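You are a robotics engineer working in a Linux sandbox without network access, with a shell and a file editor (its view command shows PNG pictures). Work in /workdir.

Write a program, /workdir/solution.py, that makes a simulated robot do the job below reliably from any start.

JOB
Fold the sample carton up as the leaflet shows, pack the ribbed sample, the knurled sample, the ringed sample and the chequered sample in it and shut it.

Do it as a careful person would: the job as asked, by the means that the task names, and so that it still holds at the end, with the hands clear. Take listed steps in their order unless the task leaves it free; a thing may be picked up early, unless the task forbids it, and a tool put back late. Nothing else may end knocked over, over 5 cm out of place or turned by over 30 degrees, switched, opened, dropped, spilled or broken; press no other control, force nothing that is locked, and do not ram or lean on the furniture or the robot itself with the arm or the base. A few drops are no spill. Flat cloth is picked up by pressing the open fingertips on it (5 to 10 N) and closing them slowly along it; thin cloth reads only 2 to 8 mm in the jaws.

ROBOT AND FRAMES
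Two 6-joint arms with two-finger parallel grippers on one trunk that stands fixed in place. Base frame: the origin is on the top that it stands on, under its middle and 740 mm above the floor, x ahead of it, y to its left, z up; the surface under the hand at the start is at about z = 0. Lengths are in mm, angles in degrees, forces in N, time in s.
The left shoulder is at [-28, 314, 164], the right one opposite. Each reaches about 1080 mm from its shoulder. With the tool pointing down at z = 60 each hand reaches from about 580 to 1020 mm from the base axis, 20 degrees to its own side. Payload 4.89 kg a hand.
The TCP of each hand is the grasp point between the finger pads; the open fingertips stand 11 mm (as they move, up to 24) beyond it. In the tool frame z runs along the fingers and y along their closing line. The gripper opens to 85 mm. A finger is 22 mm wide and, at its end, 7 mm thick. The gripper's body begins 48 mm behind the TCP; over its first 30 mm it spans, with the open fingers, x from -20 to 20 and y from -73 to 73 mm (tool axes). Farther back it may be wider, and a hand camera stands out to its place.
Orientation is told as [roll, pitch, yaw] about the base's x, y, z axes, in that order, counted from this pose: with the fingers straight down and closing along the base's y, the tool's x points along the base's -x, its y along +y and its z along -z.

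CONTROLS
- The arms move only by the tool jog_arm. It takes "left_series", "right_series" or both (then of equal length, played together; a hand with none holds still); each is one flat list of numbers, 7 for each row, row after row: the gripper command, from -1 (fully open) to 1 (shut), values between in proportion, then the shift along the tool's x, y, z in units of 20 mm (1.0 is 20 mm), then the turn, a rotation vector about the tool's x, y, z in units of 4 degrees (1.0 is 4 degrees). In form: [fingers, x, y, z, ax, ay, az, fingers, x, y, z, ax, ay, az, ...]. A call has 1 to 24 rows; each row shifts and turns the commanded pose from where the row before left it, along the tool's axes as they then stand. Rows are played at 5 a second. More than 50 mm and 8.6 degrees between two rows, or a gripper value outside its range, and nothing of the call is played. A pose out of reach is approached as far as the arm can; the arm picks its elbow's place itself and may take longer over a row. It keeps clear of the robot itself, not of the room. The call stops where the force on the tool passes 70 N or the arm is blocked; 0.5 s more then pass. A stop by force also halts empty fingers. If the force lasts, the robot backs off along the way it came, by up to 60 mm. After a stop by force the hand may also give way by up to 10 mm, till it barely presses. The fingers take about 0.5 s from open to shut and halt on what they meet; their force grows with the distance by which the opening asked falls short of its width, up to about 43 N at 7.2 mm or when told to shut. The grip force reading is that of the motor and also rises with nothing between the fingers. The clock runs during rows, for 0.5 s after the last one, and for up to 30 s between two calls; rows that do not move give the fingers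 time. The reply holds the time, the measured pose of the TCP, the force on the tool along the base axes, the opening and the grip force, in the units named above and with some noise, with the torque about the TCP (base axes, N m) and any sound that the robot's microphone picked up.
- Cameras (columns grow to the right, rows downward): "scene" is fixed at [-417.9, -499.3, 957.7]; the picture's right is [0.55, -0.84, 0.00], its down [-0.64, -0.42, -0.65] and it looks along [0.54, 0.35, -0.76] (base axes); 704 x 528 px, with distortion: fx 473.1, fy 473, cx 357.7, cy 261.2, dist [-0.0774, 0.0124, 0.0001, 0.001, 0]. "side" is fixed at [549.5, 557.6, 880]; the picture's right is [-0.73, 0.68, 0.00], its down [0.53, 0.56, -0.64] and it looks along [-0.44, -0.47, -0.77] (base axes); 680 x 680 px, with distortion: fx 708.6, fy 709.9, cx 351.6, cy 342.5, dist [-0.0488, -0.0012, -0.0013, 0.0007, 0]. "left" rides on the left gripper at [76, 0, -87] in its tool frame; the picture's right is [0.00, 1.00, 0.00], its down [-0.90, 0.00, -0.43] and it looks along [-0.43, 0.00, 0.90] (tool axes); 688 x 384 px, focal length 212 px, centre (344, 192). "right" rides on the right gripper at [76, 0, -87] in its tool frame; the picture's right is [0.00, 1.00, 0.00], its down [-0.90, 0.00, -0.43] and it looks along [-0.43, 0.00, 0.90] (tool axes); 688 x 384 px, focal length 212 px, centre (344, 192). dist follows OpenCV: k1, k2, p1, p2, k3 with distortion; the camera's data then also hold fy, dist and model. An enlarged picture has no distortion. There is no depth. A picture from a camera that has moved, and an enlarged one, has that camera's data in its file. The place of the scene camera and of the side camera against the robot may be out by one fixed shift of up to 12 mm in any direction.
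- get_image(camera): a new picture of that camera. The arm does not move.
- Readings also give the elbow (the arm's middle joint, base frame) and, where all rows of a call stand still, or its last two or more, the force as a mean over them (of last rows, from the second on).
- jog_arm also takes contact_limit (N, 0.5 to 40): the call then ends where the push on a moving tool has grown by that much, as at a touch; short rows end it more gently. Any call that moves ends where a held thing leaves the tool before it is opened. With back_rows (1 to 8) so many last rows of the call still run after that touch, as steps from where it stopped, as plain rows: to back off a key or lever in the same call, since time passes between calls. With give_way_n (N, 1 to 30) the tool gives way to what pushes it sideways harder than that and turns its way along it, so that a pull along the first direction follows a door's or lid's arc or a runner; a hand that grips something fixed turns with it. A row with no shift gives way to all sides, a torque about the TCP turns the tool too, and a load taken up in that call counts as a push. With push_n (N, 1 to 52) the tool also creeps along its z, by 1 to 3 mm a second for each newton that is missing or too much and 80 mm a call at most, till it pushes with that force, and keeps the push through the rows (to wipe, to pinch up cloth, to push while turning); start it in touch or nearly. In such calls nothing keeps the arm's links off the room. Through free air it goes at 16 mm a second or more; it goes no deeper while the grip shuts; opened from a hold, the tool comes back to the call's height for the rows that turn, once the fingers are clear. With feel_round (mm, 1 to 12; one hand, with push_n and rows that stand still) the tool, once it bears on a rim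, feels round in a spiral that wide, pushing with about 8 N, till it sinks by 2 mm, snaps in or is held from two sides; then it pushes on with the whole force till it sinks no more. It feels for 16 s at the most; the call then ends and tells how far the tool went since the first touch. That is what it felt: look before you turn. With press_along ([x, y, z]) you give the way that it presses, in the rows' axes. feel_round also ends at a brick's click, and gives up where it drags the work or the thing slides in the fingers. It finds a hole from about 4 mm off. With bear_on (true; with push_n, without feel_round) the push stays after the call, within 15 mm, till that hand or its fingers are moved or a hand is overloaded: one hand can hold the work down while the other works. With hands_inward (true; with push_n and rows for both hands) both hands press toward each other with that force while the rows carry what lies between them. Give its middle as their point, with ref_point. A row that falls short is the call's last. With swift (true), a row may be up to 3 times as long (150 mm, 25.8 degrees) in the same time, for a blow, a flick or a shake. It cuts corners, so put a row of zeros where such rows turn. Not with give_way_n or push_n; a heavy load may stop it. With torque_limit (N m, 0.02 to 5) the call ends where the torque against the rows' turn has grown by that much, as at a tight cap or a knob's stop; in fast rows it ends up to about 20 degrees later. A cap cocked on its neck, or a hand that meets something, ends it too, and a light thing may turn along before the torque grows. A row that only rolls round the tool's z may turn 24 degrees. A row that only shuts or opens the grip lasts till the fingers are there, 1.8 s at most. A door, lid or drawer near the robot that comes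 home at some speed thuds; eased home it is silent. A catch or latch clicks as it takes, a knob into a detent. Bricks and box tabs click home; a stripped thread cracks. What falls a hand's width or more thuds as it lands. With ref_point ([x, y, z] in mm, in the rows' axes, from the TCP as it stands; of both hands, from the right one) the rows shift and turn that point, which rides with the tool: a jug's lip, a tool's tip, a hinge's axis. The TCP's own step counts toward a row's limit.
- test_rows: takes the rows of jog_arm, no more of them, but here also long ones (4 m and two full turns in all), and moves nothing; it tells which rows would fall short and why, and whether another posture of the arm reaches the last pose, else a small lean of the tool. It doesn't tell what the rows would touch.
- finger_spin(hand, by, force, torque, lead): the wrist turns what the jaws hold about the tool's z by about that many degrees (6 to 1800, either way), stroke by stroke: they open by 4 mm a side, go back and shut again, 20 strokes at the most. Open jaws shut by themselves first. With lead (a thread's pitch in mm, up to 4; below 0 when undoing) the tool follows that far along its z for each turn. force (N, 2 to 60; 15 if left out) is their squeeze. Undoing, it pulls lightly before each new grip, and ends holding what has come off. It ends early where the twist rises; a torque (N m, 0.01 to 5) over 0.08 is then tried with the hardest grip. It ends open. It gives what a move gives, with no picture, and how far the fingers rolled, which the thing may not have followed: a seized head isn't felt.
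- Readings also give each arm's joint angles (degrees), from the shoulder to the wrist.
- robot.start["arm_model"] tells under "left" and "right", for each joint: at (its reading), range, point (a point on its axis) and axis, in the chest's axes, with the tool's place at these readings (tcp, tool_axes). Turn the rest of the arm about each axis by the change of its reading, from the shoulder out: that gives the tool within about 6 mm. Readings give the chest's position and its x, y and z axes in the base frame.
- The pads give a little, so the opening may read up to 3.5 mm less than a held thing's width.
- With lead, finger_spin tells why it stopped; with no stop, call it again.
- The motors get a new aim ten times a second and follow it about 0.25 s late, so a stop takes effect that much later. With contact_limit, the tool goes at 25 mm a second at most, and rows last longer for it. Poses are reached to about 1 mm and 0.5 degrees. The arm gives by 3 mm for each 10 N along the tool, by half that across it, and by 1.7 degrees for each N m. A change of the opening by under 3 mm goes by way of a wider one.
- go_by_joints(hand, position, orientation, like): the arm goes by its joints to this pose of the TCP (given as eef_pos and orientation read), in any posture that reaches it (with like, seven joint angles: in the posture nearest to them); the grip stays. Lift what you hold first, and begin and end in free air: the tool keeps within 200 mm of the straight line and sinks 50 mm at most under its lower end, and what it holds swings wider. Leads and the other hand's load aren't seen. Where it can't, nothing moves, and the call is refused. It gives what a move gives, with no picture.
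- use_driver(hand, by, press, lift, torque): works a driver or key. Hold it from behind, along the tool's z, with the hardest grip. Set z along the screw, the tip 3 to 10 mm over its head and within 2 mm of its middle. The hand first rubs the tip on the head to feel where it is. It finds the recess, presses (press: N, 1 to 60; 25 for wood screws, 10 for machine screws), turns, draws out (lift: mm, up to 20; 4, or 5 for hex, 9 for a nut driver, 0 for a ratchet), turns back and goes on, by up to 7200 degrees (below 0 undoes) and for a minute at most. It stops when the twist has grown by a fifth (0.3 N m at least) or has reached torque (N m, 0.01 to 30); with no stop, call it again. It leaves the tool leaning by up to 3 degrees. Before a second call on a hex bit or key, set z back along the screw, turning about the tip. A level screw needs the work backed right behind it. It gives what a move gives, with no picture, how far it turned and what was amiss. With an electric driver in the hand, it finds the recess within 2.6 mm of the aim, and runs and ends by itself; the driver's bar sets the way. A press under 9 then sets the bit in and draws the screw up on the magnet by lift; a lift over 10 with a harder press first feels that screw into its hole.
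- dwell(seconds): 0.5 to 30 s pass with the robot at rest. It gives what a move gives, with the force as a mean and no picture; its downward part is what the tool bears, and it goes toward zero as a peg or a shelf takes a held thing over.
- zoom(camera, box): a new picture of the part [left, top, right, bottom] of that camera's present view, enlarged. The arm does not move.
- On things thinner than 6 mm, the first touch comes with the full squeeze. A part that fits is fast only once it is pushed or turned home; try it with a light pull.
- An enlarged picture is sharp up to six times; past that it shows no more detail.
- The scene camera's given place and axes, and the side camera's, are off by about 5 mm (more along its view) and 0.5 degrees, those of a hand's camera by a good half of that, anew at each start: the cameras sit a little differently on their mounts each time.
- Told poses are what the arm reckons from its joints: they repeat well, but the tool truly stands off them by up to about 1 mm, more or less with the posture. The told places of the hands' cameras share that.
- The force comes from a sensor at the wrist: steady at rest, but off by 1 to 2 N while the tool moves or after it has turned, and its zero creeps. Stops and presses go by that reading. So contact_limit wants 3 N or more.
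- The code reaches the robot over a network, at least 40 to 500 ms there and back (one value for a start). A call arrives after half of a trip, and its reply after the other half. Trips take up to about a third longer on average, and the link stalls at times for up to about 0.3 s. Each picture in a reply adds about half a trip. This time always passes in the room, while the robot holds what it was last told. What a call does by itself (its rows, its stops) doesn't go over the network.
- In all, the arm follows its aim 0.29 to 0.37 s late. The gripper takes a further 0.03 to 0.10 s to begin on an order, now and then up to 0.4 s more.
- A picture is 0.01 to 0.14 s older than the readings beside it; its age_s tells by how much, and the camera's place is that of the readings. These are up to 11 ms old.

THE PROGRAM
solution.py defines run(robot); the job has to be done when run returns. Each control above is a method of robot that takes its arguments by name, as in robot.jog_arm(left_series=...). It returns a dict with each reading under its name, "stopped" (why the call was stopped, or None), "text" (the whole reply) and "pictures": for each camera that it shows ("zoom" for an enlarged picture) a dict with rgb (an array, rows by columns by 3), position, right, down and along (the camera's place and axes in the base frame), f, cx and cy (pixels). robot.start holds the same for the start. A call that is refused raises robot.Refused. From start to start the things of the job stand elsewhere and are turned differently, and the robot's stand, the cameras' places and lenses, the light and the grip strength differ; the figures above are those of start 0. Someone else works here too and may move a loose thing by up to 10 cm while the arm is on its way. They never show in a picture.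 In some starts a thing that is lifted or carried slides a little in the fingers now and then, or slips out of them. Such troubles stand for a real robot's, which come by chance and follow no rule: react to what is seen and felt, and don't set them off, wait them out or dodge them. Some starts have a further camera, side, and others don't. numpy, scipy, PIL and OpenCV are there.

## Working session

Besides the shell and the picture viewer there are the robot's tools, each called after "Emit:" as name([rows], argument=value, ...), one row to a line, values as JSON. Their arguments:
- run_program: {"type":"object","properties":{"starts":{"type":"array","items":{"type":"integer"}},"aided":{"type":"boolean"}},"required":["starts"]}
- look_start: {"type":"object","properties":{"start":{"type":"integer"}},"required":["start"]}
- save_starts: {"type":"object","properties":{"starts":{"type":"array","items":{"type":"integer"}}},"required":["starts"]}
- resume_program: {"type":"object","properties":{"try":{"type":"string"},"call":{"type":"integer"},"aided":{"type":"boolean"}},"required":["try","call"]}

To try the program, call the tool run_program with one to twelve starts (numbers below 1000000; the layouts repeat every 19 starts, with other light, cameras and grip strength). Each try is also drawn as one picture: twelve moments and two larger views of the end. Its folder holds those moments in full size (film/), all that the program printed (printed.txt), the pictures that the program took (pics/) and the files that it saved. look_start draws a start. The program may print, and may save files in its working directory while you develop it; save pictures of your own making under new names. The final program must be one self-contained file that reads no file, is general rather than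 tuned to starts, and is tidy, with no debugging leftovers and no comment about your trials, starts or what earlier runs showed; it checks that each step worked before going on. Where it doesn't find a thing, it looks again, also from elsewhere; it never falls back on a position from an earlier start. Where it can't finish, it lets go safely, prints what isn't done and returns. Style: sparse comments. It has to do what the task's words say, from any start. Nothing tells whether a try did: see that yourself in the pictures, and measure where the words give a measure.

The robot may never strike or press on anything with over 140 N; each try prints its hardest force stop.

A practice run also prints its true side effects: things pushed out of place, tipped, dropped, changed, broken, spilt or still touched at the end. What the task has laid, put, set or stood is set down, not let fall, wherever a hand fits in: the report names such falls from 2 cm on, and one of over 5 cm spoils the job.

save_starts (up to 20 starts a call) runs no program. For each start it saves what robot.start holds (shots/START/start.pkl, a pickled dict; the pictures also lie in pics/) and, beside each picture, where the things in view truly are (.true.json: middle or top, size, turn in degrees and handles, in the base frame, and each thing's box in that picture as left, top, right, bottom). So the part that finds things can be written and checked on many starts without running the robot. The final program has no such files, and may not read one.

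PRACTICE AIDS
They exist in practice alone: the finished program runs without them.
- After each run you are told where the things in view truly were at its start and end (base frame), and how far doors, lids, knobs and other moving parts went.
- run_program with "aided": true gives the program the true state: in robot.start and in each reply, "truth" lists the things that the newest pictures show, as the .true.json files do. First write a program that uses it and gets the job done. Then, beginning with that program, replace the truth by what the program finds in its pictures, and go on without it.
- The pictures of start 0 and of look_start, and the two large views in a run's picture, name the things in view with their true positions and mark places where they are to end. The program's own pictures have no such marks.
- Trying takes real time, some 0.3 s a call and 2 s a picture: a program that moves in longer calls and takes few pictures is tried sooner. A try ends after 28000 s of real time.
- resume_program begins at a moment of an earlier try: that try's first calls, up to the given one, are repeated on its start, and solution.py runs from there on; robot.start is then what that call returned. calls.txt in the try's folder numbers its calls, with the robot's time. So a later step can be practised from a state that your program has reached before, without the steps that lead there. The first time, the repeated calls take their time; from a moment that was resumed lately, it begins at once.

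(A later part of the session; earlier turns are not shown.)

```bash
cd /workdir; cat lib0.py core.py model.py ops.py
```

```text
"""Folds the sample carton with two hands, packs the four samples in it and shuts it."""
import math
import re
from collections import Counter
from contextlib import suppress
from functools import cached_property

import cv2
import numpy as np
from scipy import ndimage
from scipy.sparse import csr_matrix
from scipy.sparse.csgraph import dijkstra
from scipy.spatial import cKDTree
from scipy.spatial.transform import Rotation as Rot

X, Y, Z = np.eye(3)
SIDE = {'left': 1., 'right': -1.}
OTHER = {'left': 'right', 'right': 'left'}


class Failed(Exception):
    pass


def V(*a):
    return np.array(a, float)


def unit(a):
    return a / np.linalg.norm(a, axis=-1, keepdims=True)


def dot(a, b):
    return (a * b).sum(-1)


def cs(a):
    return math.cos(math.radians(a)), math.sin(math.radians(a))


def level(a):
    return V(*cs(a), 0)


def rv(axis, deg):
    return cv2.Rodrigues(unit(axis) * math.radians(deg))[0]


def tool(cam, toward=X, tilt=0.):
    """Fingers down with the camera on the side cam, then the wrist leant toward a level direction."""
    return rv(np.cross(Z, toward), tilt) @ np.stack([cam, np.cross(cam, Z), -Z], 1)




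def tip_corner(R, way):
    """From the middle of the shut fingertips to their corner that leads along way."""
    return sum(R[:, i] * half * np.clip(200 * (R[:, i] @ way), -1, 1) for i, half in ((0, 11), (1, 6.5)))


class Path:
    """Fingertip places, tool axes and openings."""

    def __init__(self, steps):
        steps = list(steps)
        if not steps:
            raise Failed('the fingers find no room')
        self.tip, self.R, self.w = (np.array(x, float) for x in zip(*steps))

    def __len__(self):
        return len(self.w)

    def __iter__(self):
        return zip(self.tip, self.R, self.w)

    def __getitem__(self, i):
        return Path([(self.tip[k], self.R[k], self.w[k]) for k in np.atleast_1d(np.arange(len(self))[i])])

    def __add__(self, other):
        return Path([*self, *other])

    def shifted(self, d):
        return Path(zip(self.tip + d, self.R, self.w))

    def placed(self, at):
        return Path(zip(to_base(at, self.tip), rv(Z, at[2]) @ self.R, self.w))

    def opened(self, w):
        """The same poses of the wrist with another opening."""
        return Path(zip(self.tcp + self.R[:, :, 2] * tip_z(w), self.R, np.full(len(self), w)))

    def few(self, n):
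        return self[np.unique(np.linspace(0, len(self) - 1, n).astype(int))]

    @property
    def tcp(self):
        return self.tip - self.R[:, :, 2] * tip_z(self.w)[:, None]

    def arm(self, h):
        return Arm(h, self.tcp, self.R, self.w)

    def dense(self, step=45., turn=8.):
        out = [next(iter(self))]
        for (p, R, w), (q, Q, v) in zip(self, list(self)[1:]):
            r = Rot.from_matrix(R.T @ Q).as_rotvec()
            far = np.linalg.norm(q - Q[:, 2] * tip_z(v) - p + R[:, 2] * tip_z(w))
            n = max(1, math.ceil(far / step), math.ceil(np.degrees(np.linalg.norm(r)) / turn))
            out += [(p + (q - p) * k / n, R @ cv2.Rodrigues(r * k / n)[0], w + (v - w) * k / n) for k in range(1, n + 1)]
        return Path(out)

    def rows(self):
        P, R, out = self.tcp, self.R, []
        for k in range(1, len(self)):
            out += [np.clip(1 - 2 * self.w[k] / 85, -1, 1), *(R[k - 1].T @ (P[k] - P[k - 1]) / 20),
                    *(Rot.from_matrix(R[k - 1].T @ R[k]).as_rotvec(degrees=True) / 4)]
        return [float(x) for x in out]


def pose(tip, R, w=0.):
    return Path([(tip, R, w)])


def joined(paths):
    return Path(step for path in paths for step in path)


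def evened(paths):
    """The paths of both hands, the shorter one waiting at its end."""
    n = max(map(len, paths.values()))
    return {h: p[np.minimum(np.arange(n), len(p) - 1)] for h, p in paths.items()}


class Hands:
    """Plays paths and keeps track of where the hands were told to be."""

    def __init__(self, robot):
        self.robot, self.last, self.clicks = robot, robot.start, 0
        self.at = {h: self.read(h, self.width(h)) for h in SIDE}

    def read(self, h, w=None):
        w = self.at[h].w[0] if w is None else w
        R = Rot.from_euler('xyz', self.last[h + '_orientation'], degrees=True).as_matrix() * (-1, 1, -1)
        return pose(V(*self.last[h + '_eef_pos']) + R[:, 2] * tip_z(w), R, w)

    def force(self, h):
        return V(*self.last[h + '_wrist_force'])

    def width(self, h):
        return self.last[h + '_grip_width']

    def play(self, paths, step=45., carrying=False, **options):
        """Runs the paths; tells why if the robot stopped on the way."""
        for _ in range(60):
            paths = evened({h: (self.at[h] + p).dense(step) for h, p in paths.items()})
            n = max(map(len, paths.values()))
            self.last = self.robot.jog_arm(**{h + '_series': p[:25].rows() for h, p in paths.items()}, **options)
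            self.clicks += str(self.last.get('heard')).count('click')
            stop = self.last['stopped']
            row = re.search(r'row (\d+)', stop or '')
            done = min(n - 1, int(row[1]) if row else 24)
            for h, p in paths.items():
                off = np.linalg.norm(self.read(h, p.w[done]).tip - p.tip[done])
                slack = (4 if h + ' hand out of reach' in self.last['text'] else 14) + np.linalg.norm(self.force(h)) / 2
                if not stop and 'push_n' not in options and off > slack:
                    stop = 'the %s arm fell short' % h
            for h, p in paths.items():
                self.at[h] = self.read(h, p.w[done]) if stop or 'push_n' in options else p[done]
            # Card that springs off a pushing finger counts as a lost load; that is no reason to end.
            if stop and (carrying or 'left the tool' not in stop):
                return stop
            if not stop and done == n - 1:
                return None
            paths = {h: p[done + (not stop):] for h, p in paths.items()}
        return 'the hands make no headway'

    def possible(self, paths):
        rows = {h + '_series': p.few(25).rows() for h, p in paths.items()}
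        try:
            return 'fall short' not in self.robot.test_rows(**rows)['text']
        except self.robot.Refused:
            return True

    def must(self, paths, **options):
        stop = self.play(paths, **options)
        if stop:
            raise Failed(stop)

    def grip(self, h, w):
        self.must({h: self.at[h].opened(w)[[0, 0, 0]]})

    def dwell(self, seconds):
        self.last = self.robot.dwell(seconds=seconds)


# The carton, in a frame at the middle of its base: u along x, v along y toward the front wall

def mirrored(half):
    return half + [(-u, v) for u, v in half[::-1]]


def blank():
    """Each panel of the flat blank: parent, a point on its crease, the way out from there, outline."""
    P = {'base': (None, None, None, mirrored([(81.5, -86.5), (81.5, 86.5)])),
         'front': ('base', (0, 86.5), Y, mirrored([(82, 86.5), (82, 138)])),
         'top': ('front', (0, 138), Y, mirrored([(79, 138), (79, 145.5)])),
         'inner': ('top', (0, 145.5), Y, mirrored([(78, 145.5), (76, 192.7)])),
         'back': ('base', (0, -86.5), -Y, mirrored([(81, -137.5), (81, -86.5)])),
         'lid': ('back', (0, -137.5), -Y, mirrored([(76.5, -300.5), (76.5, -137.5)])),
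         'flap': ('lid', (0, -300.5), -Y, mirrored([(60, -344), (71, -300.5)]))}
    for s in (1, -1):
        P['side', s] = 'base', (81.5 * s, 0), X * s, [(u * s, v) for u, v in ((81.5, -83), (131.5, -83), (131.5, 83), (81.5, 83))]
        P['wing', s] = 'lid', (76.5 * s, 0), X * s, [
            (u * s, v) for u, v in ((76.5, -294), (119.5, -277), (119.5, -190), (107, -167), (90, -149), (76.5, -142))]
        for t in (1, -1):
            P['ear', s, t] = ('side', s), (0, 83 * t), Y * t, [
                (u * s, v * t) for u, v in ((84, 83), (130, 83), (130, 121), (120.5, 141.5), (84, 141.5))]
    return P


PANELS = blank()
DOUBLE_WALL = {'front': 90, 'top': 80, 'inner': 100, **{('side', s): 89.5 for s in (1, -1)},
               **{('ear', s, t): 90 if t > 0 else 85 for s in (1, -1) for t in (1, -1)}}


class Shape:
    """The carton in its own frame with its creases at the given angles."""

    def __init__(self, folds):
        self.folds, self.T = folds, {}
        for name, (parent, crease, out, _) in PANELS.items():
            R, t = self.T[parent] if parent else (np.eye(3), 0 * Z)
            if folds.get(name):
                c, Q = V(*crease, 1.5), rv(V(out[1], -out[0], 0), folds[name])
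                R, t = R @ Q, R @ (c - Q @ c) + t
            self.T[name] = R, t

    @cached_property
    def raised(self):
        return [name for name, panel in PANELS.items() if self.points(name, panel[3])[:, 2].max() > 4]

    @cached_property
    def rim(self):
        rim = []
        for name, panel in PANELS.items():
            corners = self.points(name, panel[3])
            for a, b in zip(corners, np.roll(corners, 1, 0)):
                rim += list(np.linspace(a, b, 1 + int(np.linalg.norm(a - b) / 25), endpoint=False))
        # A flat panel may lie under the mast's foot, but not the lid once its edges stand up.
        if 'flap' in self.raised:
            rim += list(self.points('lid', [(u, v) for u in (-76, -25, 25, 76) for v in (-140, -180, -220, -260)], 5))
        return np.array(rim)

    @cached_property
    def tall(self):
        return self.rim[self.rim[:, 2] > 85][::2]

    def frames(self, at):
        """The axes and origins of all panels in the base frame."""
        R, t = (np.array(x) for x in zip(*self.T.values()))
        return rv(Z, at[2]) @ R, to_base(at, t)

    def points(self, name, uv, z=1.5):
        R, t = self.T[name]
        return np.c_[uv, np.full(len(uv), z)] @ R.T + t

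    def __getitem__(self, name):
        return self.folds.get(name, 0)

    def but(self, changes):
        return Shape({**self.folds, **changes})

    def gap(self, balls):
        """Distance of rows of balls to the raised panels."""
        d = np.full(len(balls), 99.)
        for name in self.raised:
            (R, t), uv = self.T[name], np.array(PANELS[name][3])
            p = (balls[..., :3] - t) @ R
            off = p - np.clip(p, [*uv.min(0), 0], [*uv.max(0), 3])
            d = np.minimum(d, (np.linalg.norm(off, axis=-1) - balls[..., 3]).min(-1))
        return d


def to_base(at, p):
    return p @ rv(Z, at[2]).T + V(at[0], at[1], 0)


def to_carton(at, p):
    q = np.array(p, float)
    q[..., :3] = (q[..., :3] - V(at[0], at[1], 0)) @ rv(Z, at[2])
    return q


def pry_path(hinge, out, depth, R, over=0., top=52):
    """A shut finger bears on a flat panel's edge, takes it up by friction and lets it go."""
    arc = [(a, depth - over) for a in (0, 1, 3, 7, 12, *range(17, top, 7), top, top)] + [(top, depth + 8), (top * .6, depth + 16)]
    back = -tip_corner(R, -out - Z)
    return Path((hinge + (out * cs(a)[0] + Z * cs(a)[1]) * r + (out * cs(a)[1] - Z * cs(a)[0]) * 1.3 + back, R, 0.)
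                for a, r in arc)


def fold_path(hinge, out, depth, R, top):
    """The finger gets under the raised edge and pushes the panel over to the angle top."""
    reach = depth - 12
    points = [out * (depth + 8) + Z * 2]
    for a in (18, 26, 34, 43, 53, 65, 78):
        points.append(out * (depth * cs(a)[0] + 1.5 * cs(a)[1]) + Z * np.clip(depth * cs(a)[1] - 13, 2, reach))
    for a in np.linspace(90, top, 8):
        points.append((out * cs(a)[0] + Z * cs(a)[1]) * reach + (out * cs(a)[1] - Z * cs(a)[0]) * 1.5)
    return Path((hinge + p - tip_corner(R, -out - Z), R, 0.) for p in points)


def ear_path(s, t, cam, lean, start):
    """The nearly shut fingers take an ear like a fork and turn it round its hinge."""
    def step(a, w=4.5, z=27., aside=0.):
        d = Y * t * cs(a)[0] - X * s * cs(a)[1]
        tilt = lean @ d
        return V(s * (81.5 + aside), t * 83, z) + d * (50 - .35 * tilt), tool(d * cam, d, tilt), w
    return Path([step(start, 44, 62, 4), step(start, 44, 27, 4), step(start + 1, 20, 27, 2), step(start + 5)] +
                [step(a) for a in [*np.linspace(start + 5, 156, 21), *[156] * 8, *np.linspace(156, 94, 9)]] +
                [step(90, 30), step(90, 30), step(90, 30, 65)])


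def front_edge(u):
    return 47.2 if abs(u) < 12 else 50.2


def stand_path(u, R):
    """The finger's side takes up the lifted edge of the three front panels, which bend at their foot."""
    chord = 59 + front_edge(u)
    arc = [(0, chord + 8, 0)] + [(a, chord - np.interp(a, [0, 18], [2, 3]), 4) for a in (3, 4, 6, 9, 12, 16, 20, 25, 30, 35, 40, 46, 52, 58, 58, 58)]
    arc += [(50, chord, 8), (35, chord + 6, 12), (25, chord + 16, 12)]
    return Path((V(u, 86.5 + r * cs(a)[0], max(1.5, r * cs(a)[1] - sink)) - tip_corner(R, -Y - Z), R, 0.) for a, r, sink in arc)


def roll_path(u, R):
    """A finger rolls the raised front panels over the ears; the two fingers then close on the double wall."""
    way = lambda a: Y * cs(a)[0] + Z * cs(a)[1]
    steps = [(165 + front_edge(u), 2, 0), (161 + front_edge(u), 2, 0)]
    for b in (32, 39, 46, 53, 60, 70, 80, *range(90, 163, 8), 163, 164, 165, 166, 167, 168, *range(176, 217, 8)):
        foot, top = np.interp(b, [32, 122], [16, 90]), np.interp(b, [32, 122, 162, 192], [4, 12, 52, 80])
        r = np.interp(b, [90, 114, 162, 164, 168, 216], [front_edge(u), 18, 18, 37, 32, 30])
        _, v, z = V(0, 86.5, 1.5) + way(foot) * 51.5 + way(foot + top) * 7.5 + way(b) * r + way(b - 90) * 1.5
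        w = np.interp(b, [164, 168], [0, 50])
        steps.append((v + np.interp(b, [90, 130], [12.5, 6.5]) + w / 2, max(2, z - np.interp(b, [90, 114], [19, 0])), w))
    steps += [(83, z, w) for z, w in ((31, 48), (27, 46), (23, 44), (20, 40), (19, 30), (19, 18), *[(19, 8.5)] * 4)]
    return Path((V(u, v, z - tip_corner(R, -Z)[2]), R, w) for v, z, w in steps)


def gather_path(u, R, front):
    """The open fingers straddle a rolled wall that has sprung back, push it upright and close on it."""
    steps = [(88.5 + 51.5 * cs(a)[0], max(3, 56 * cs(a)[1] - 11), 85) for a in np.linspace(min(front, 89), 89, 8)]
    steps = [(steps[0][0] + 12, z, 85) for z in (70, steps[0][1])] + steps
    steps += [(89.5, z, w) for z, w in ((46, 64), (46, 45), (42, 39), (33, 33), (26, 29), (20, 26), (19, 21), (19, 15))]
    return Path((V(u, v - w / 2, z - tip_corner(R, -Z)[2]), R, w) for v, z, w in steps + [(87.25, 19, 8.5)] * 4)


def on_lid(p, back, lid, flap=0.):
    """Where a point of the flat blank beyond the back crease gets to with the creases at these angles."""
    for v, a in ((-300.5, flap), (-137.5, lid), (-86.5, back)):
        p = V(0, v, 1.5) + rv(-X, a) @ (p - V(0, v, 1.5))
    return p


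def lift_path(s, cam, first, last):
    """A pinch on a wing, which pivots between the pads, swings the lid and the back wall up."""
    def step(a, lean, w=0., off=0.):
        R = tool(Y * cam, Y, lean)
        return on_lid(V(s * 74, -240, 34), min(a, 90), max(0, a - 90)) + R[:, 2] * (9 - off), R, w
    up = [step(a, first + (last - first) * a / 92) for a in np.linspace(0, 92, 20)]
    back = [step(92 - a, last - a) for a in (0, 0, 7, 14, 21, 28, 35)]
    return Path([step(0, first, 30, 40), step(0, first, 30), *[step(0, first)] * 3, *up, *back,
                 *[step(57, last - 35, 30)] * 3, step(57, last - 35, 30, 45)])


def lid_pose(u, R, lid):
    """One open finger bears on the lid; the other comes to stand behind the back wall."""
    ahead = R[:, 1] * np.sign(R[1, 1])
    r = np.interp(lid, [0, 30, 68, 90], [141, 70, 69, 64])
    return pose(on_lid(V(u, -137.5 - r, 0), 90, lid) - ahead * np.interp(lid, [0, 15, 55, 68, 90], [45, 41.5, 41.5, 39, 35])
                - tip_corner(R * (1, 0, 1), Y - Z), R, 70.)


def shut_path(u, R, back):
    ahead = R[:, 1] * np.sign(R[1, 1])
    behind = Path((on_lid(V(u, -300.5, 0), a, 0) + R[:, 2] * 22 - ahead * 47.5, R, 70.) for a in np.linspace(back - 9, 88, 10))
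    return sum((lid_pose(u, R, a) for a in range(0, 57, 4)), behind)


def tuck_pose(u, R, lid, flap):
    return pose(on_lid(V(u, -322, 0), 90, lid, flap) - tip_corner(R, -Y - Z), R)


BASE_SPOTS = [(u, v, 3) for u in (-45, 0, 45) for v in (-62, -30, 0, 30, 62)]
LID_SPOTS = [(u, v, 3) for u in (-40, 0, 40) for v in (-160, -200, -240, -275)]
WALL_SPOTS = [(u, 84, 54.5) for u in (-55, -28, 0, 28, 55)]


def flat_spots(shape):
    front = [(u, v, 3) for u in (-50, 0, 50) for v in (115, 172)]
    return BASE_SPOTS + LID_SPOTS + ([] if 'inner' in shape.raised else front)


def panel_task(shape, name, depth, top, along, spots):
    _, crease, out, _ = PANELS[name]
    edge, ways = abs(np.cross(Z, out)), []
    for x in along:
        hinge = V(*crease, 1.5) + edge * x
        near = [s for s in spots if abs(V(*s) @ edge - x) <= 75]
        for cam in (1, -1):
            for tilt in (0, 15, -15, 30, -30):
                R = tool(out * cam, edge, tilt)
                path = pry_path(hinge, out, depth, R)[0].shifted(out * 8 + Z * 4) + fold_path(hinge, out, depth, R, top)
                ways.append(dict(cost=abs(tilt), path=path, spots=near, args=(hinge, out, depth, R), top=top))
    return Task(name, ways, [shape] + [shape.but({name: a}) for a in (12, 50, 90, 120, top)])


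def side_task(shape, name):
    return panel_task(shape, name, 50, 153, (0, 30, -30, 60, -60), BASE_SPOTS)


def wing_task(shape, name):
    return panel_task(shape, name, 43, 158, (-232, -208, -256), LID_SPOTS)


def flap_task(shape, name):
    return panel_task(shape, name, 43, 102, (0, 30, -30), LID_SPOTS)


def ear_task(shape, name):
    _, s, t = name
    leans = [V(x, y, 0) for x in (0, 15, 30, -15) for y in (0, 15, -15, 30, -30)]
    ways = [dict(cost=np.linalg.norm(lean), path=ear_path(s, t, cam, lean, shape[name] + 3), spots=flat_spots(shape))
            for cam in (1, -1) for lean in leans]
    return Task(name, ways, [shape] + [shape.but({name: a, ('side', s): 88}) for a in (45, 90, 125, 156)])


def stand_task(shape, name):
    ways = [dict(cost=10 * (u == 0), path=stand_path(u, R)[0].shifted(Z * 2.7) + stand_path(u, R), args=(u, R),
                 spots=[s for s in BASE_SPOTS if abs(s[0] - u) < 50])
            for u in (0, 42, -42) for R in (tool(Y), tool(-Y))]
    return Task(name, ways, [shape.but({'front': a, 'top': b, 'inner': b}) for a, b in ((0, 0), (0, 3), (10, 12), (25, 12), (50, 10))])


def roll_task(shape, name):
    presses = [pose(V(u, 81.5, 64) - tip_corner(R, -Z), R) for u in (0, 28, -28, 52, -52) for R, tilt in HOLDS if tilt < 40]
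    sprung = shape['front'] > 75 or shape['top'] + shape['inner'] > 85
    spots = [s for s in BASE_SPOTS if s[1] <= 0] + (LID_SPOTS if sprung else [])
    ways = [dict(cost=abs(tilt), path=path, spots=spots, stay=path[-1])
            for u in (0, 42, -42) for cam in (1, -1) for tilt in (0, 15, -15, 30, -30) for R in [tool(X * cam, X, tilt)]
            for path in [gather_path(u, R, shape['front']) if sprung else roll_path(u, R)]]
    stages = ((45, 50, 65), (90, 50, 65)) if sprung else ((15, 0, 0), (45, 10, 10), (90, 15, 15), (90, 70, 20))
    shapes = [shape.but({'front': a, 'top': b, 'inner': c}) for a, b, c in stages]
    return Task(name, ways, shapes, presses, [45 * abs(p.R[0, 1, 2]) + 8 * abs(p.R[0, 0, 2]) for p in presses])


def lift_task(shape, name):
    ways = [dict(cost=abs(first) + abs(last - 40), path=lift_path(s, cam, first, last), spots=BASE_SPOTS + WALL_SPOTS)
            for s in (1, -1) for cam in (1, -1) for first in (0, -15, 15, 30) for last in (40, 48)]
    return Task(name, ways, [shape.but({'back': a}) for a in (0, 20, 45, 70, 90)])


def shut_task(shape, name):
    leans = (0, 15, -15, 30, -30)
    tucks = [(u, rv(Y, aside) @ tool(Y * cam, Y, ahead)) for u in (0, 25, -25) for cam in (1, -1) for ahead in (12, 25) for aside in leans]
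    then = [tuck_pose(u, R, 68, 25).shifted(Y * 38 + Z * 8) + tuck_pose(u, R, 68, 53) + tuck_pose(u, R, 79, 102) for u, R in tucks]
    ways = [dict(cost=abs(aside), path=shut_path(u, R, min(50, shape['back'])), spots=WALL_SPOTS, args=(u, R), stay=lid_pose(u, R, 68) + lid_pose(u, R, 90))
            for u in (0, 25, -25) for cam in (1, -1) for aside in leans[:3] for R in [rv(Y, aside) @ tool(X * cam, -Y, 28)]]
    shapes = [shape.but({'back': a, 'lid': b, 'flap': 38}) for a, b in ((shape['back'], 0), (70, 0), (90, 0), (90, 25), (90, 35), (90, 43), (90, 50), (90, 57))]
    return Task(name, ways, shapes, then, [-15 * R[2, 2] ** 2 for _, R in tucks], tucks)


SLOTS = [(V(41, 2, 3), Y), (V(-41, -9, 3), Y), (V(11, -52, 3), X), (V(-11, 45, 3), X)]


def sample_pose(foot, across, tilt):
    """The fingers shut on a sample that stands at foot, closing along across."""
    cam = np.cross(across, Z)
    R = tool(cam, cam, tilt)
    return pose(foot + Z * (3.5 - tip_corner(R, -Z)[2]) - cam * tilt / 7, R, 46.)
```

```bash
cd /workdir; cat act.py plan.py
```

```text
PARK = {h: pose(V(400, 540 * s, 310), tool(-X)) for h, s in SIDE.items()}
SWERVES = [(high, level(a) * d + Z * z) for high, d, z in (
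    (85, 0, 0), (85, 45, 0), (85, 100, 0), (170, 0, 0), (85, 90, 140), (265, 0, 0), (265, 80, 0), (345, 0, 0))
    for a in range(0, 360 if d else 1, 45)]


class Cell(Hands):
    """Takes the hands past each other, the carton and the things on the table."""

    def __init__(self, robot):
        super().__init__(robot)
        self.blocks, self.shape = [], Shape({})
        self.holder = self.loaded = self.place = self.picked = None
        self.wary = 0

    def free(self, A, blocks=None):
        return np.min([A.room(), A.hand[:, 0, 0] + 85] + [block_gap(A.all, b) for b in blocks or self.blocks], 0)

    def room(self, h, path, other=None, place=None, loaded=False):
        A = path.arm(h)
        r = [self.free(A)]
        if other is not None:
            r.append(apart(A, other.arm(OTHER[h])) - self.wary)
        if place is not None:
            r.append(self.shape.gap(to_carton(place, A.all[:, 4:] if len(self.shape.tall) else A.end)) + 6)
        if loaded:
            load = np.c_[path.tip + Z * 8, np.full(len(path), 30)][:, None]
            r += [self.shape.gap(to_carton(place, load)), gap(load, MAST), gap(load, A.root)]
        return np.min(r, 0)

    def route(self, h, a, b, high, swerve):
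        a1, b1 = (p.shifted(Z * max(0, high - p.tip[0, 2])) for p in (a, b))
        q = (a1 + b1).arm(h).q
        n = 2 + int(abs(q[1] - q[0]).max() / 7) + 3 * swerve.any()
        P, R = arm_fk(h, np.linspace(q[0], q[1], n))
        w = np.linspace(a.w[0], b.w[0], n)
        tip = P + R[:, :, 2] * tip_z(w)[:, None] + np.sin(np.linspace(0, np.pi, n))[:, None] * swerve
        tip[:, 0], tip[:, 2] = np.minimum(tip[:, 0], 530), np.maximum(tip[:, 2], high)
        return (a + a1 + Path(zip(tip, R, w))[1:] + b).dense()

    def best_route(self, h, a, b, *around):
        best = None
        for high, swerve in SWERVES:
            path = self.route(h, a, b, high, swerve)
            r = self.room(h, path, *around)
            gone = np.r_[0, np.cumsum(np.linalg.norm(np.diff(path.tip, axis=0), axis=1))]
            grace = np.maximum(12 - r[0] - gone / 12, (12 - r[-1] - (gone[-1] - gone) / 12) * (r[-1] > 0))
            score = (r + np.maximum(grace, 0)).min()
            if best is None or score > best[0]:
                best = score, path
            if score >= 10 or r[-1] < 0:
                break
        return best

    def legs(self, goals):
        """How the hands get to their goals: together if that is clear, else in turn, else by way of their rest."""
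        options = []
        if len(goals) == 2:
            routes = {h: self.best_route(h, self.at[h], g, None, self.place, h == self.loaded) for h, g in goals.items()}
            paths = evened({h: p for h, (_, p) in routes.items()})
            A, B = (p.arm(h) for h, p in paths.items())
            abreast = apart(A, B)
            lagged = min(abreast.min(), gap(A.all[1:], B.all[:-1]).min(), gap(A.all[:-1], B.all[1:]).min()) - 10 - self.wary
            lagged += max(0, 22 - min(abreast[0], abreast[-1]))
            options.append((min(lagged, *(s for s, _ in routes.values())), [paths]))
        moves, known = list(goals.items()), {}
        rests = [r for r in ([], ['left'], ['right'], ['left', 'right'], ['right', 'left']) if {*r} <= {*goals} - {self.loaded}]
        for order in ([(h, PARK[h]) for h in rest] + moves[::k] for rest in rests for k in (1, -1)):
            if options and options[-1][0] >= 8:
                break
            at, steps, score = dict(self.at), [], 99
            for h, g in order:
                key = id(at[h]), id(g), id(at[OTHER[h]])
                s, path = known[key] = known.get(key) or self.best_route(h, at[h], g, at[OTHER[h]], self.place, h == self.loaded)
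                at[h], score = g, min(score, s)
                steps.append({h: path})
            options.append((score, steps))
        score, steps = max(options, key=lambda o: o[0])
        if score < -3 - self.wary:
            raise Failed('there is no clear way for the arms')
        return steps

    def arrange(self, goals):
        """Takes the hands to their goals, with more room each time that the robot finds a leg too tight."""
        try:
            for self.wary in (0, 15, 35):
                if all(self.travel(paths) for paths in self.legs(goals)):
                    return
        finally:
            self.wary = 0
        raise Failed('the arms would not get through')

    def travel(self, paths):
        if not self.possible(paths):
            return False
        stop = self.play({h: p[1:] + p[-1] for h, p in paths.items()}, carrying=bool(self.loaded))
        if stop and 'fell short' in stop:
            reached = {h: np.linalg.norm(p.tip - self.at[h].tip, axis=1).argmin() for h, p in paths.items()}
            self.play({h: p[reached[h]::-1] for h, p in paths.items()})
        elif stop:
            raise Failed(stop)
        for h in paths:
            self.at[h] = self.read(h)
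        return not stop

    def lower(self, goals):
        self.must({h: g.shifted(Z * 22) for h, g in goals.items()}, step=22)
        self.must({h: g[[0, 0]] for h, g in goals.items()}, step=5, contact_limit=12)

    def hold(self, h, force):
        spot, self.holder = self.at[h].tip[0], h
        self.must({h: self.at[h][[0] * 8]}, push_n=force, bear_on=True, press_along=(-self.at[h].R[0, 2]).tolist())
        if abs(self.at[h].tip[0, 2] - spot[2] + 5) > 10:
            raise Failed('the holding finger is not on the carton')

    def release(self):
        h, self.holder = self.holder, None
        if h:
            self.play({h: self.at[h].shifted(Z * 12 - self.at[h].R[0, :, 2] * 20)}, step=12)
            self.at[h] = self.read(h)

    def set_down(self):
        """Lowers the sample till it is borne, and lets go of it."""
        h, at = self.loaded, self.at[self.loaded]
        stop = self.play({h: at.shifted(Z * (-2 - at.tip[0, 2] - tip_corner(at.R[0], -Z)[2]))}, step=2, contact_limit=3, carrying=True)
        if stop and 'fell short' in stop and self.at[h].tip[0, 2] > 20:
            raise Failed('the sample cannot be set down here')
        self.loaded = None
        self.play({h: self.at[h].shifted(Z * .5).opened(54)[[0, 0, 0]]})
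        self.play({h: self.at[h].shifted(Z * 75)}, step=25)

    def retreat(self):
        """Lets go of whatever the hands touch; the holder goes last."""
        if self.loaded and self.width(self.loaded) > self.at[self.loaded].w[0] + 3:
            with suppress(Failed):
                self.arrange({self.loaded: self.picked.shifted(Z * 62)})
            self.set_down()
        for h in sorted(SIDE, key=lambda h: h == self.holder):
            at = self.at[h] = self.read(h)
            if at.tip[0, 2] < 180:
                if 1.5 < self.width(h) < 60 and h != self.holder:
                    at = at.opened(max(34, self.width(h) + 10))
                    self.play({h: at[[0, 0, 0]]})
                if self.play({h: at.shifted(-at.R[0, :, 2] * 65)}, step=15):
                    self.play({h: self.at[h].shifted(Z * 55)}, step=15)
                self.at[h] = self.read(h)
        self.holder = self.loaded = None

    def bear(self, h, start, out, push):
        """Feels for the table and then a panel's edge near start; tells their offset and how far the hand gives."""
        near = start.shifted(out * 8)
        idle, dz = self.force(h), 0.
        for _ in range(4):
            dz -= 1.8
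            self.must({h: near.shifted(Z * dz)[[0, 0]]}, step=1.1)
            felt = (self.force(h) - idle)[2]
            if felt > 2:
                break
        dz += felt / 3.5 + .2
        self.must({h: near.shifted(Z * dz)})
        self.play({h: start.shifted(Z * dz - out * 6)}, step=2, contact_limit=3)
        felt = 0.
        for _ in range(4):
            self.must({h: self.at[h].shifted(out * (felt - push) / 3.8)[[0, 0]]})
            felt = (self.force(h) - idle) @ out
            if felt > .8 * push:
                break
        offset = self.at[h].tip[0] - start.tip[0] + out * felt / 4
        if felt < push / 2 or abs(offset @ out) > 8:
            raise Failed('the edge is not felt where it was seen')
        return offset, felt / 4


POSTS = ((0, 0, 47, 4, 75), (0, 0, 80, 70, 150), (-25, 0, 55, 150, 400), (60, 420, 84, 4, 400), (60, -420, 84, 4, 400),
         (159, 307, 74, 100, 400))
HOLDS = [(tool(level(cam), level(way), tilt), tilt) for tilt in (0, 15, 30, 42) for way in range(0, 360 if tilt else 1, 45)
         for cam in range(0, 360, 90)]
BEHIND_TIPS = [i for i in range(18) if i not in (0, 5)]


class Holds:
    """The ways a shut finger can press on the given spots without meeting a raised panel."""

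    def __init__(self, spots, shapes):
        holds = [(V(*s) - Z * tip_corner(R, -Z)[2], R, 0., k, tilt) for k, s in enumerate(spots) for R, tilt in HOLDS
                 if tilt < 40 or s[2] > 3]
        hands = Path(x[:3] for x in holds).arm('left').hand
        free = np.min([s.gap(hands[:, BEHIND_TIPS]) - 6 for s in shapes] + [s.gap(hands + (0, 0, 8, 0)) for s in shapes], 0) > 4
        holds = [x for x, ok in zip(holds, free) if ok]
        self.spots, self.poses, self.balls = spots, Path(x[:3] for x in holds), hands[free]
        self.spot, self.tilt = np.array([x[3:] for x in holds]).T


class Task:
    """One fold: the paths that would do it, the spots that hold the carton meanwhile, the shapes it goes through."""

    def __init__(self, name, ways, shapes, then=(), then_costs=(), then_args=()):
        self.name, self.shapes, self.then, self.then_costs, self.then_args = name, shapes, then, then_costs, then_args
        self.tall = np.vstack([s.tall for s in shapes])
        self.then_keys = then and joined(then)
        self.ways = sorted(ways, key=lambda w: w['cost'])
        for k, w in enumerate(self.ways):
            w.update(keys=w['path'].dense(60, 25).few(12), name=(name, k))
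        self.keys = joined(w['keys'] for w in self.ways)
        self.cuts = np.cumsum([0] + [len(w['keys']) for w in self.ways])
        self.holds = Holds(sorted({s for w in self.ways for s in w['spots']}), shapes)

    def off_shoulder(self, A, at):
        """How far the tall parts of the carton keep off the arm's shoulder and upper arm."""
        if not len(self.tall):
            return np.full(len(A.q), 99.)
        return gap(A.root[:, 4:10], np.c_[to_base(at, self.tall), np.full(len(self.tall), 4)])

    def partners(self, way):
        """The holds that suit a way and keep clear of its hand."""
        if 'partners' not in way:
            i = np.flatnonzero(np.isin(self.holds.spot, [self.holds.spots.index(s) for s in way['spots']]))
            for hand in way['keys'].arm('left').hand:
                i = i[gap(self.holds.balls[i], hand) > 3]
            way['partners'] = i
        return way['partners']


class Packing:
    """The grips on a sample that stands at the height z, and the poses that set it into the free slots."""

    def __init__(self, name, z, shape, slots):
        self.name, self.shapes = name, [shape]
        tilts = 0, 15, -15, 30, -30
        self.grips = joined(sample_pose(Z * z, level(90 * k), tilt) for tilt in tilts for k in range(4))
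        self.puts = joined(sample_pose(p, across * s, tilt) for tilt in tilts for p, across in slots for s in (1, -1))
        grip_tilt, put_tilt = np.repeat(tilts, 4), np.repeat(tilts, 2 * len(slots))
        self.pairs = (grip_tilt[:, None] == put_tilt) & (shape.gap(self.puts.opened(54).arm('left').hand) > 0)
        self.cost = abs(put_tilt) / 2 + np.arange(len(put_tilt)) // 2 % len(slots) * 3


def pinches(shape):
    """The ways the open fingers can straddle a raised wall to take the carton along."""
    walls = [(X * s * 82.5, Y) for s in (1, -1) if shape['side', s] > 70]
    if shape['inner'] > 80 and shape['front'] > 80:
        walls.append((Y * 83, X))
    grips = Path((p + along * d + Z * 28, tool(along * cam, along, tilt), 36.)
                 for p, along in walls for d in (0, 32, -32) for cam in (1, -1) for tilt in (0, 15, -15, 30, -30))
    return grips[shape.gap(grips.arm('left').hand) > 0]


class Planner(Cell):
    """Chooses where the carton is to lie for a fold, which hand folds and how the other holds it down."""

    def __init__(self, robot):
        super().__init__(robot)
        self.tried, self.samples, self.setbacks = Counter(), {}, 0

    def carton_room(self, shape, at):
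        """How far the carton, at each of these places, keeps off the things and posts around it."""
        at = np.reshape(at, (-1, 3))
        xy = (shape.rim[:, 0] + 1j * shape.rim[:, 1]) * np.exp(1j * np.radians(at[:, 2:])) + at[:, :1] + 1j * at[:, 1:2]
        z = shape.rim[:, 2]
        balls = np.stack([xy.real, xy.imag, z + 0 * xy.real, 0 * xy.real], -1).astype(np.float32)
        d = [block_gap(balls, b) for b in self.blocks] + [at[:, 0] - 5, 450 - xy.imag.max(1)]
        d += [abs(xy[:, (z > low) & (z < high)] - x - 1j * y).min(1, initial=999) - r for x, y, r, low, high in POSTS]
        return np.min(d, 0)

    def slides(self, a, b):
        n = 2 + int(max(np.hypot(*(b - a)[:2]) / 10, abs(b - a)[2] / 2))
        room = self.carton_room(self.shape, np.linspace(a, b, n))
        return room.min() >= min(7, room[0] - .5)

    def places(self, margin, fine):
        """The places that the carton can be slid to, nearest first, and the place before each on its way."""
        cell = V(20, 20, 7.5) / fine
        steps = np.mgrid[-17 * fine:17 * fine + 1, -19 * fine:19 * fine + 1, -20 * fine:20 * fine + 1].reshape(3, -1).T
        steps = steps[(steps[:, 2] == 0) | bool(self.shape.raised)]
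        steps = steps[np.linalg.norm(steps, axis=1).argsort()]
        grid = self.place + steps * cell
        keep = ((grid > (10, -40, -110)) & (grid < (340, 340, 60))).all(1) | ~steps.any(1)
        grid, steps = grid[keep], steps[keep]
        room = np.concatenate([self.carton_room(self.shape, g) for g in np.array_split(grid, 20)])
        keep = room >= np.minimum(margin, room[0] - .5 + np.linalg.norm(steps * cell, axis=1) / 12)
        grid, steps = grid[keep], steps[keep]
        a, b = cKDTree(steps).query_pairs(1.8, output_type='ndarray').T
        cost = np.linalg.norm((grid[a] - grid[b]) * (1, 1, 1.5), axis=1)
        far, before = dijkstra(csr_matrix((cost, (a, b)), (len(grid),) * 2), False, 0, True)
        order = far.argsort()[:np.isfinite(far).sum()]
        return grid, order[steps[order, 2] % 2 == 0], before

    def fit(self, task, at, need, cross):
        """The cheapest pair of way and hold with that much room, at one place of the carton."""
        found = []
        for W, H in (('left', 'right'), ('right', 'left')):
            A = task.keys.placed(at).arm(W)
            room = np.minimum.reduceat(np.minimum(self.free(A), task.off_shoulder(A, at)), task.cuts[:-1])
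            B = None
            for k in np.flatnonzero(room >= need):
                way, rows = task.ways[k], slice(task.cuts[k], task.cuts[k + 1])
                if abs(np.diff(A.q[rows], axis=0)).max() > 120 or self.tried[way['name'], W] > 1:
                    continue
                if task.then and self.follow(task, way, W, at)[0] < need:
                    continue
                if B is None:
                    B = task.holds.poses.placed(at).arm(H)
                    held = np.min([self.free(B), gap(B.end, B.root) - 34, B.hand[:, 0, 0] + 53, task.off_shoulder(B, at)], 0)
                    cost = abs(B.q - PARK[H].arm(H).q).max(1) / 8 + task.holds.tilt / 3
                i = task.partners(way)
                crossed = (B.hand[:, -4, 1] - A.hand[rows, -4, 1].mean()) * SIDE[W]
                i = i[(held[i] >= need) & (crossed[i] < cross)]
                r = np.minimum(held[i], room[k])
                for balls in A.all[rows]:
                    r = np.minimum(r, gap(B.all[i], balls))
                    i, r = i[r >= need], r[r >= need]
                if len(i):
                    c = cost[i] + way['cost'] - 1.5 * np.minimum(r, 25) + abs(A.q[rows][0] - PARK[W].arm(W).q).max() / 8
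                    c += np.clip(crossed[i] + 60, 0, 250) / 3 + 40 * self.tried[way['name'], W]
                    j = c.argmin()
                    found.append((c[j], task, W, way, task.holds.poses[i[j]], r[j]))
                    if sum(f[2] == W for f in found) >= 4:
                        break
        for f in sorted(found, key=lambda f: f[0])[:3]:
            if self.reachable({f[2]: f[3]['path'][0].placed(at), OTHER[f[2]]: f[4].placed(at)}):
                return f

    def fit_sample(self, task, at, need, _):
        """The cheapest hand, grip and slot with that much room, at one place of the carton."""
        found, samples = [], self.samples_with(at)
        picks, puts = task.grips.opened(64).placed(samples.pop(task.name)), task.puts.opened(54).placed(at)
        others = [(x, y, yaw, 23, 23, z + 18, 0) for x, y, yaw, z in samples.values()]
        for h in SIDE:
            A, B, rest = picks.arm(h), puts.arm(h), PARK[OTHER[h]].arm(OTHER[h])
            close = np.min([self.shape.gap(to_carton(at, A.end))] + [block_gap(A.hand, b) for b in others], 0)
            room = np.min([self.free(A, self.blocks[:1]), apart(A, rest), 15 + 2 * close - 99 * (close < 0)], 0)
            room = np.minimum(room[:, None], np.minimum(self.free(B), apart(B, rest)))
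            cost = task.cost - 2 * np.minimum(room, 25) + abs(A.q[:, None] - B.q).max(2) / 12
            found += [(cost[i, j] + 30 * self.tried[task.name, h, i], h, i, j) for i, j in np.argwhere(task.pairs & (room >= need))]
        for cost, h, i, j in sorted(found)[:4]:
            a, b = picks[i].shifted(Z * 62), puts[j].shifted(Z * 75)
            if min(self.best_route(h, a, b, PARK[OTHER[h]], at, True)[0], self.best_route(h, PARK[h], a, PARK[OTHER[h]], at)[0]) > 4:
                return cost, task, h, i, j

    def samples_with(self, place):
        """Where the samples stand (x, y, yaw, z) once the carton, with those in it, is at this place."""
        samples = dict(self.samples)
        for name, (x, y, yaw, z) in self.samples.items():
            p = to_carton(self.place, V(x, y, z))
            if abs(p[:2]).max() < 75:
                samples[name] = V(*to_base(place, p)[:2], yaw + place[2] - self.place[2], z)
        return samples

    def follow(self, task, way, W, at):
        """The best second part of a task for the hand that held the carton, and its room."""
        H = OTHER[W]
        B, stay = task.then_keys.placed(at).arm(H), way['stay'].placed(at).arm(W).all
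        room = [self.free(B), task.off_shoulder(B, at)] + [gap(B.all, balls) for balls in stay]
        room = np.min(room, 0).reshape(len(task.then), -1).min(1)
        turn = abs(B.q - self.at[H].arm(H).q).max(1).reshape(len(task.then), -1)[:, 0]
        return room.max(), (turn / 20 - np.minimum(room, 22) + 3 * np.maximum(6 - room, 0) + task.then_costs).argsort()

    def reachable(self, goals):
        return any(all(self.best_route(h, PARK[h], goals[h], other)[0] > 6 for h, other in ((a, PARK[b]), (b, goals[a])))
                   for a, b in (('left', 'right'), ('right', 'left')))

    def plan(self, tasks, fit, moves):
        """The nearest place of the carton at which one of the tasks can be done, and the way there."""
        more, maps = 6 * min(2, self.setbacks), {(2, 0): (self.place[None], [0], None)}
        for need, cross, most, kind in ((max(2, 8 + more - 3 * moves), 60 + 50 * moves, 1, (2, 0)), (14 + more, 40, 260, (9, 1)),
                                        (8, 60, 600, (9, 1)), (4, 140, 600, (9, 1)), (4, 500, 2500, (1, 2)), (0, 500, 1200, (1, 1))):
            grid, order, before = maps[kind] = maps.get(kind) or self.places(*kind)
            fits = np.array([np.min([self.carton_room(s, grid[order]) for s in t.shapes], 0) > kind[0] + 1 for t in tasks])
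            for k in np.flatnonzero(fits.any(0))[:most]:
                found = [f for f in (fit(t, grid[order[k]], need, cross) for t, ok in zip(tasks, fits[:, k]) if ok) if f]
                if found:
                    way = [order[k]]
                    while way[0]:
                        way.insert(0, before[way[0]])
                    return min(found, key=lambda f: f[0])[1:], grid[way]
        raise Failed('the arms cannot get at the %s' % (tasks[0].name,))

    def straighten(self, way):
        """The same way of the carton in few legs and even steps."""
        out, i = [way[0]], 0
        while i < len(way) - 1:
            j = max(j for j in range(i + 1, len(way)) if j == i + 1 or self.slides(way[i], way[j]))
            n = 1 + int(max(np.hypot(*(way[j] - way[i])[:2]) / 14, abs(way[j] - way[i])[2] / 3))
            out += list(np.linspace(way[i], way[j], n + 1)[1:])
            i = j
        return out

    def grip_for(self, way):
        """The hand and grip that take the carton farthest along its way, and how far."""
        grips = pinches(self.shape) if self.shape.raised else Holds(BASE_SPOTS, [self.shape]).poses
        found = []
        for h in SIDE:
            arms = [grips.placed(at).arm(h) for at in way]
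            parked = PARK[OTHER[h]].arm(OTHER[h])
            room = np.array([np.min([self.free(A), apart(A, parked), self.shape.gap(to_carton(at, A.root[:, 4:10]))], 0)
                             for A, at in zip(arms, way)])
            smooth = abs(np.diff([A.q for A in [arms[0]] + arms], axis=0)).max(2) < 40
            good = np.cumprod((room > 6) & smooth, 0)
            cost = -99 * good.sum(0) - np.minimum(np.where(good, room, 99).min(0), 25) - 60 * grips.R[:, 2, 2] ** 2
            cost += abs(arms[0].q - self.at[h].arm(h).q).max(1) / 10
            if not self.shape.raised:
                cost += np.linalg.norm(grips.tip[:, :2], axis=1) / 2
            found += [(cost[i], h, grips[i], good[:, i].sum()) for i in cost.argsort()[:6]]
        for _, h, grip, n in sorted(found, key=lambda f: f[0]):
            if n > 1 and self.best_route(h, PARK[h], grip.placed(self.place), PARK[OTHER[h]])[0] > 4:
                return h, grip, n
        raise Failed('no hand can move the carton')
```

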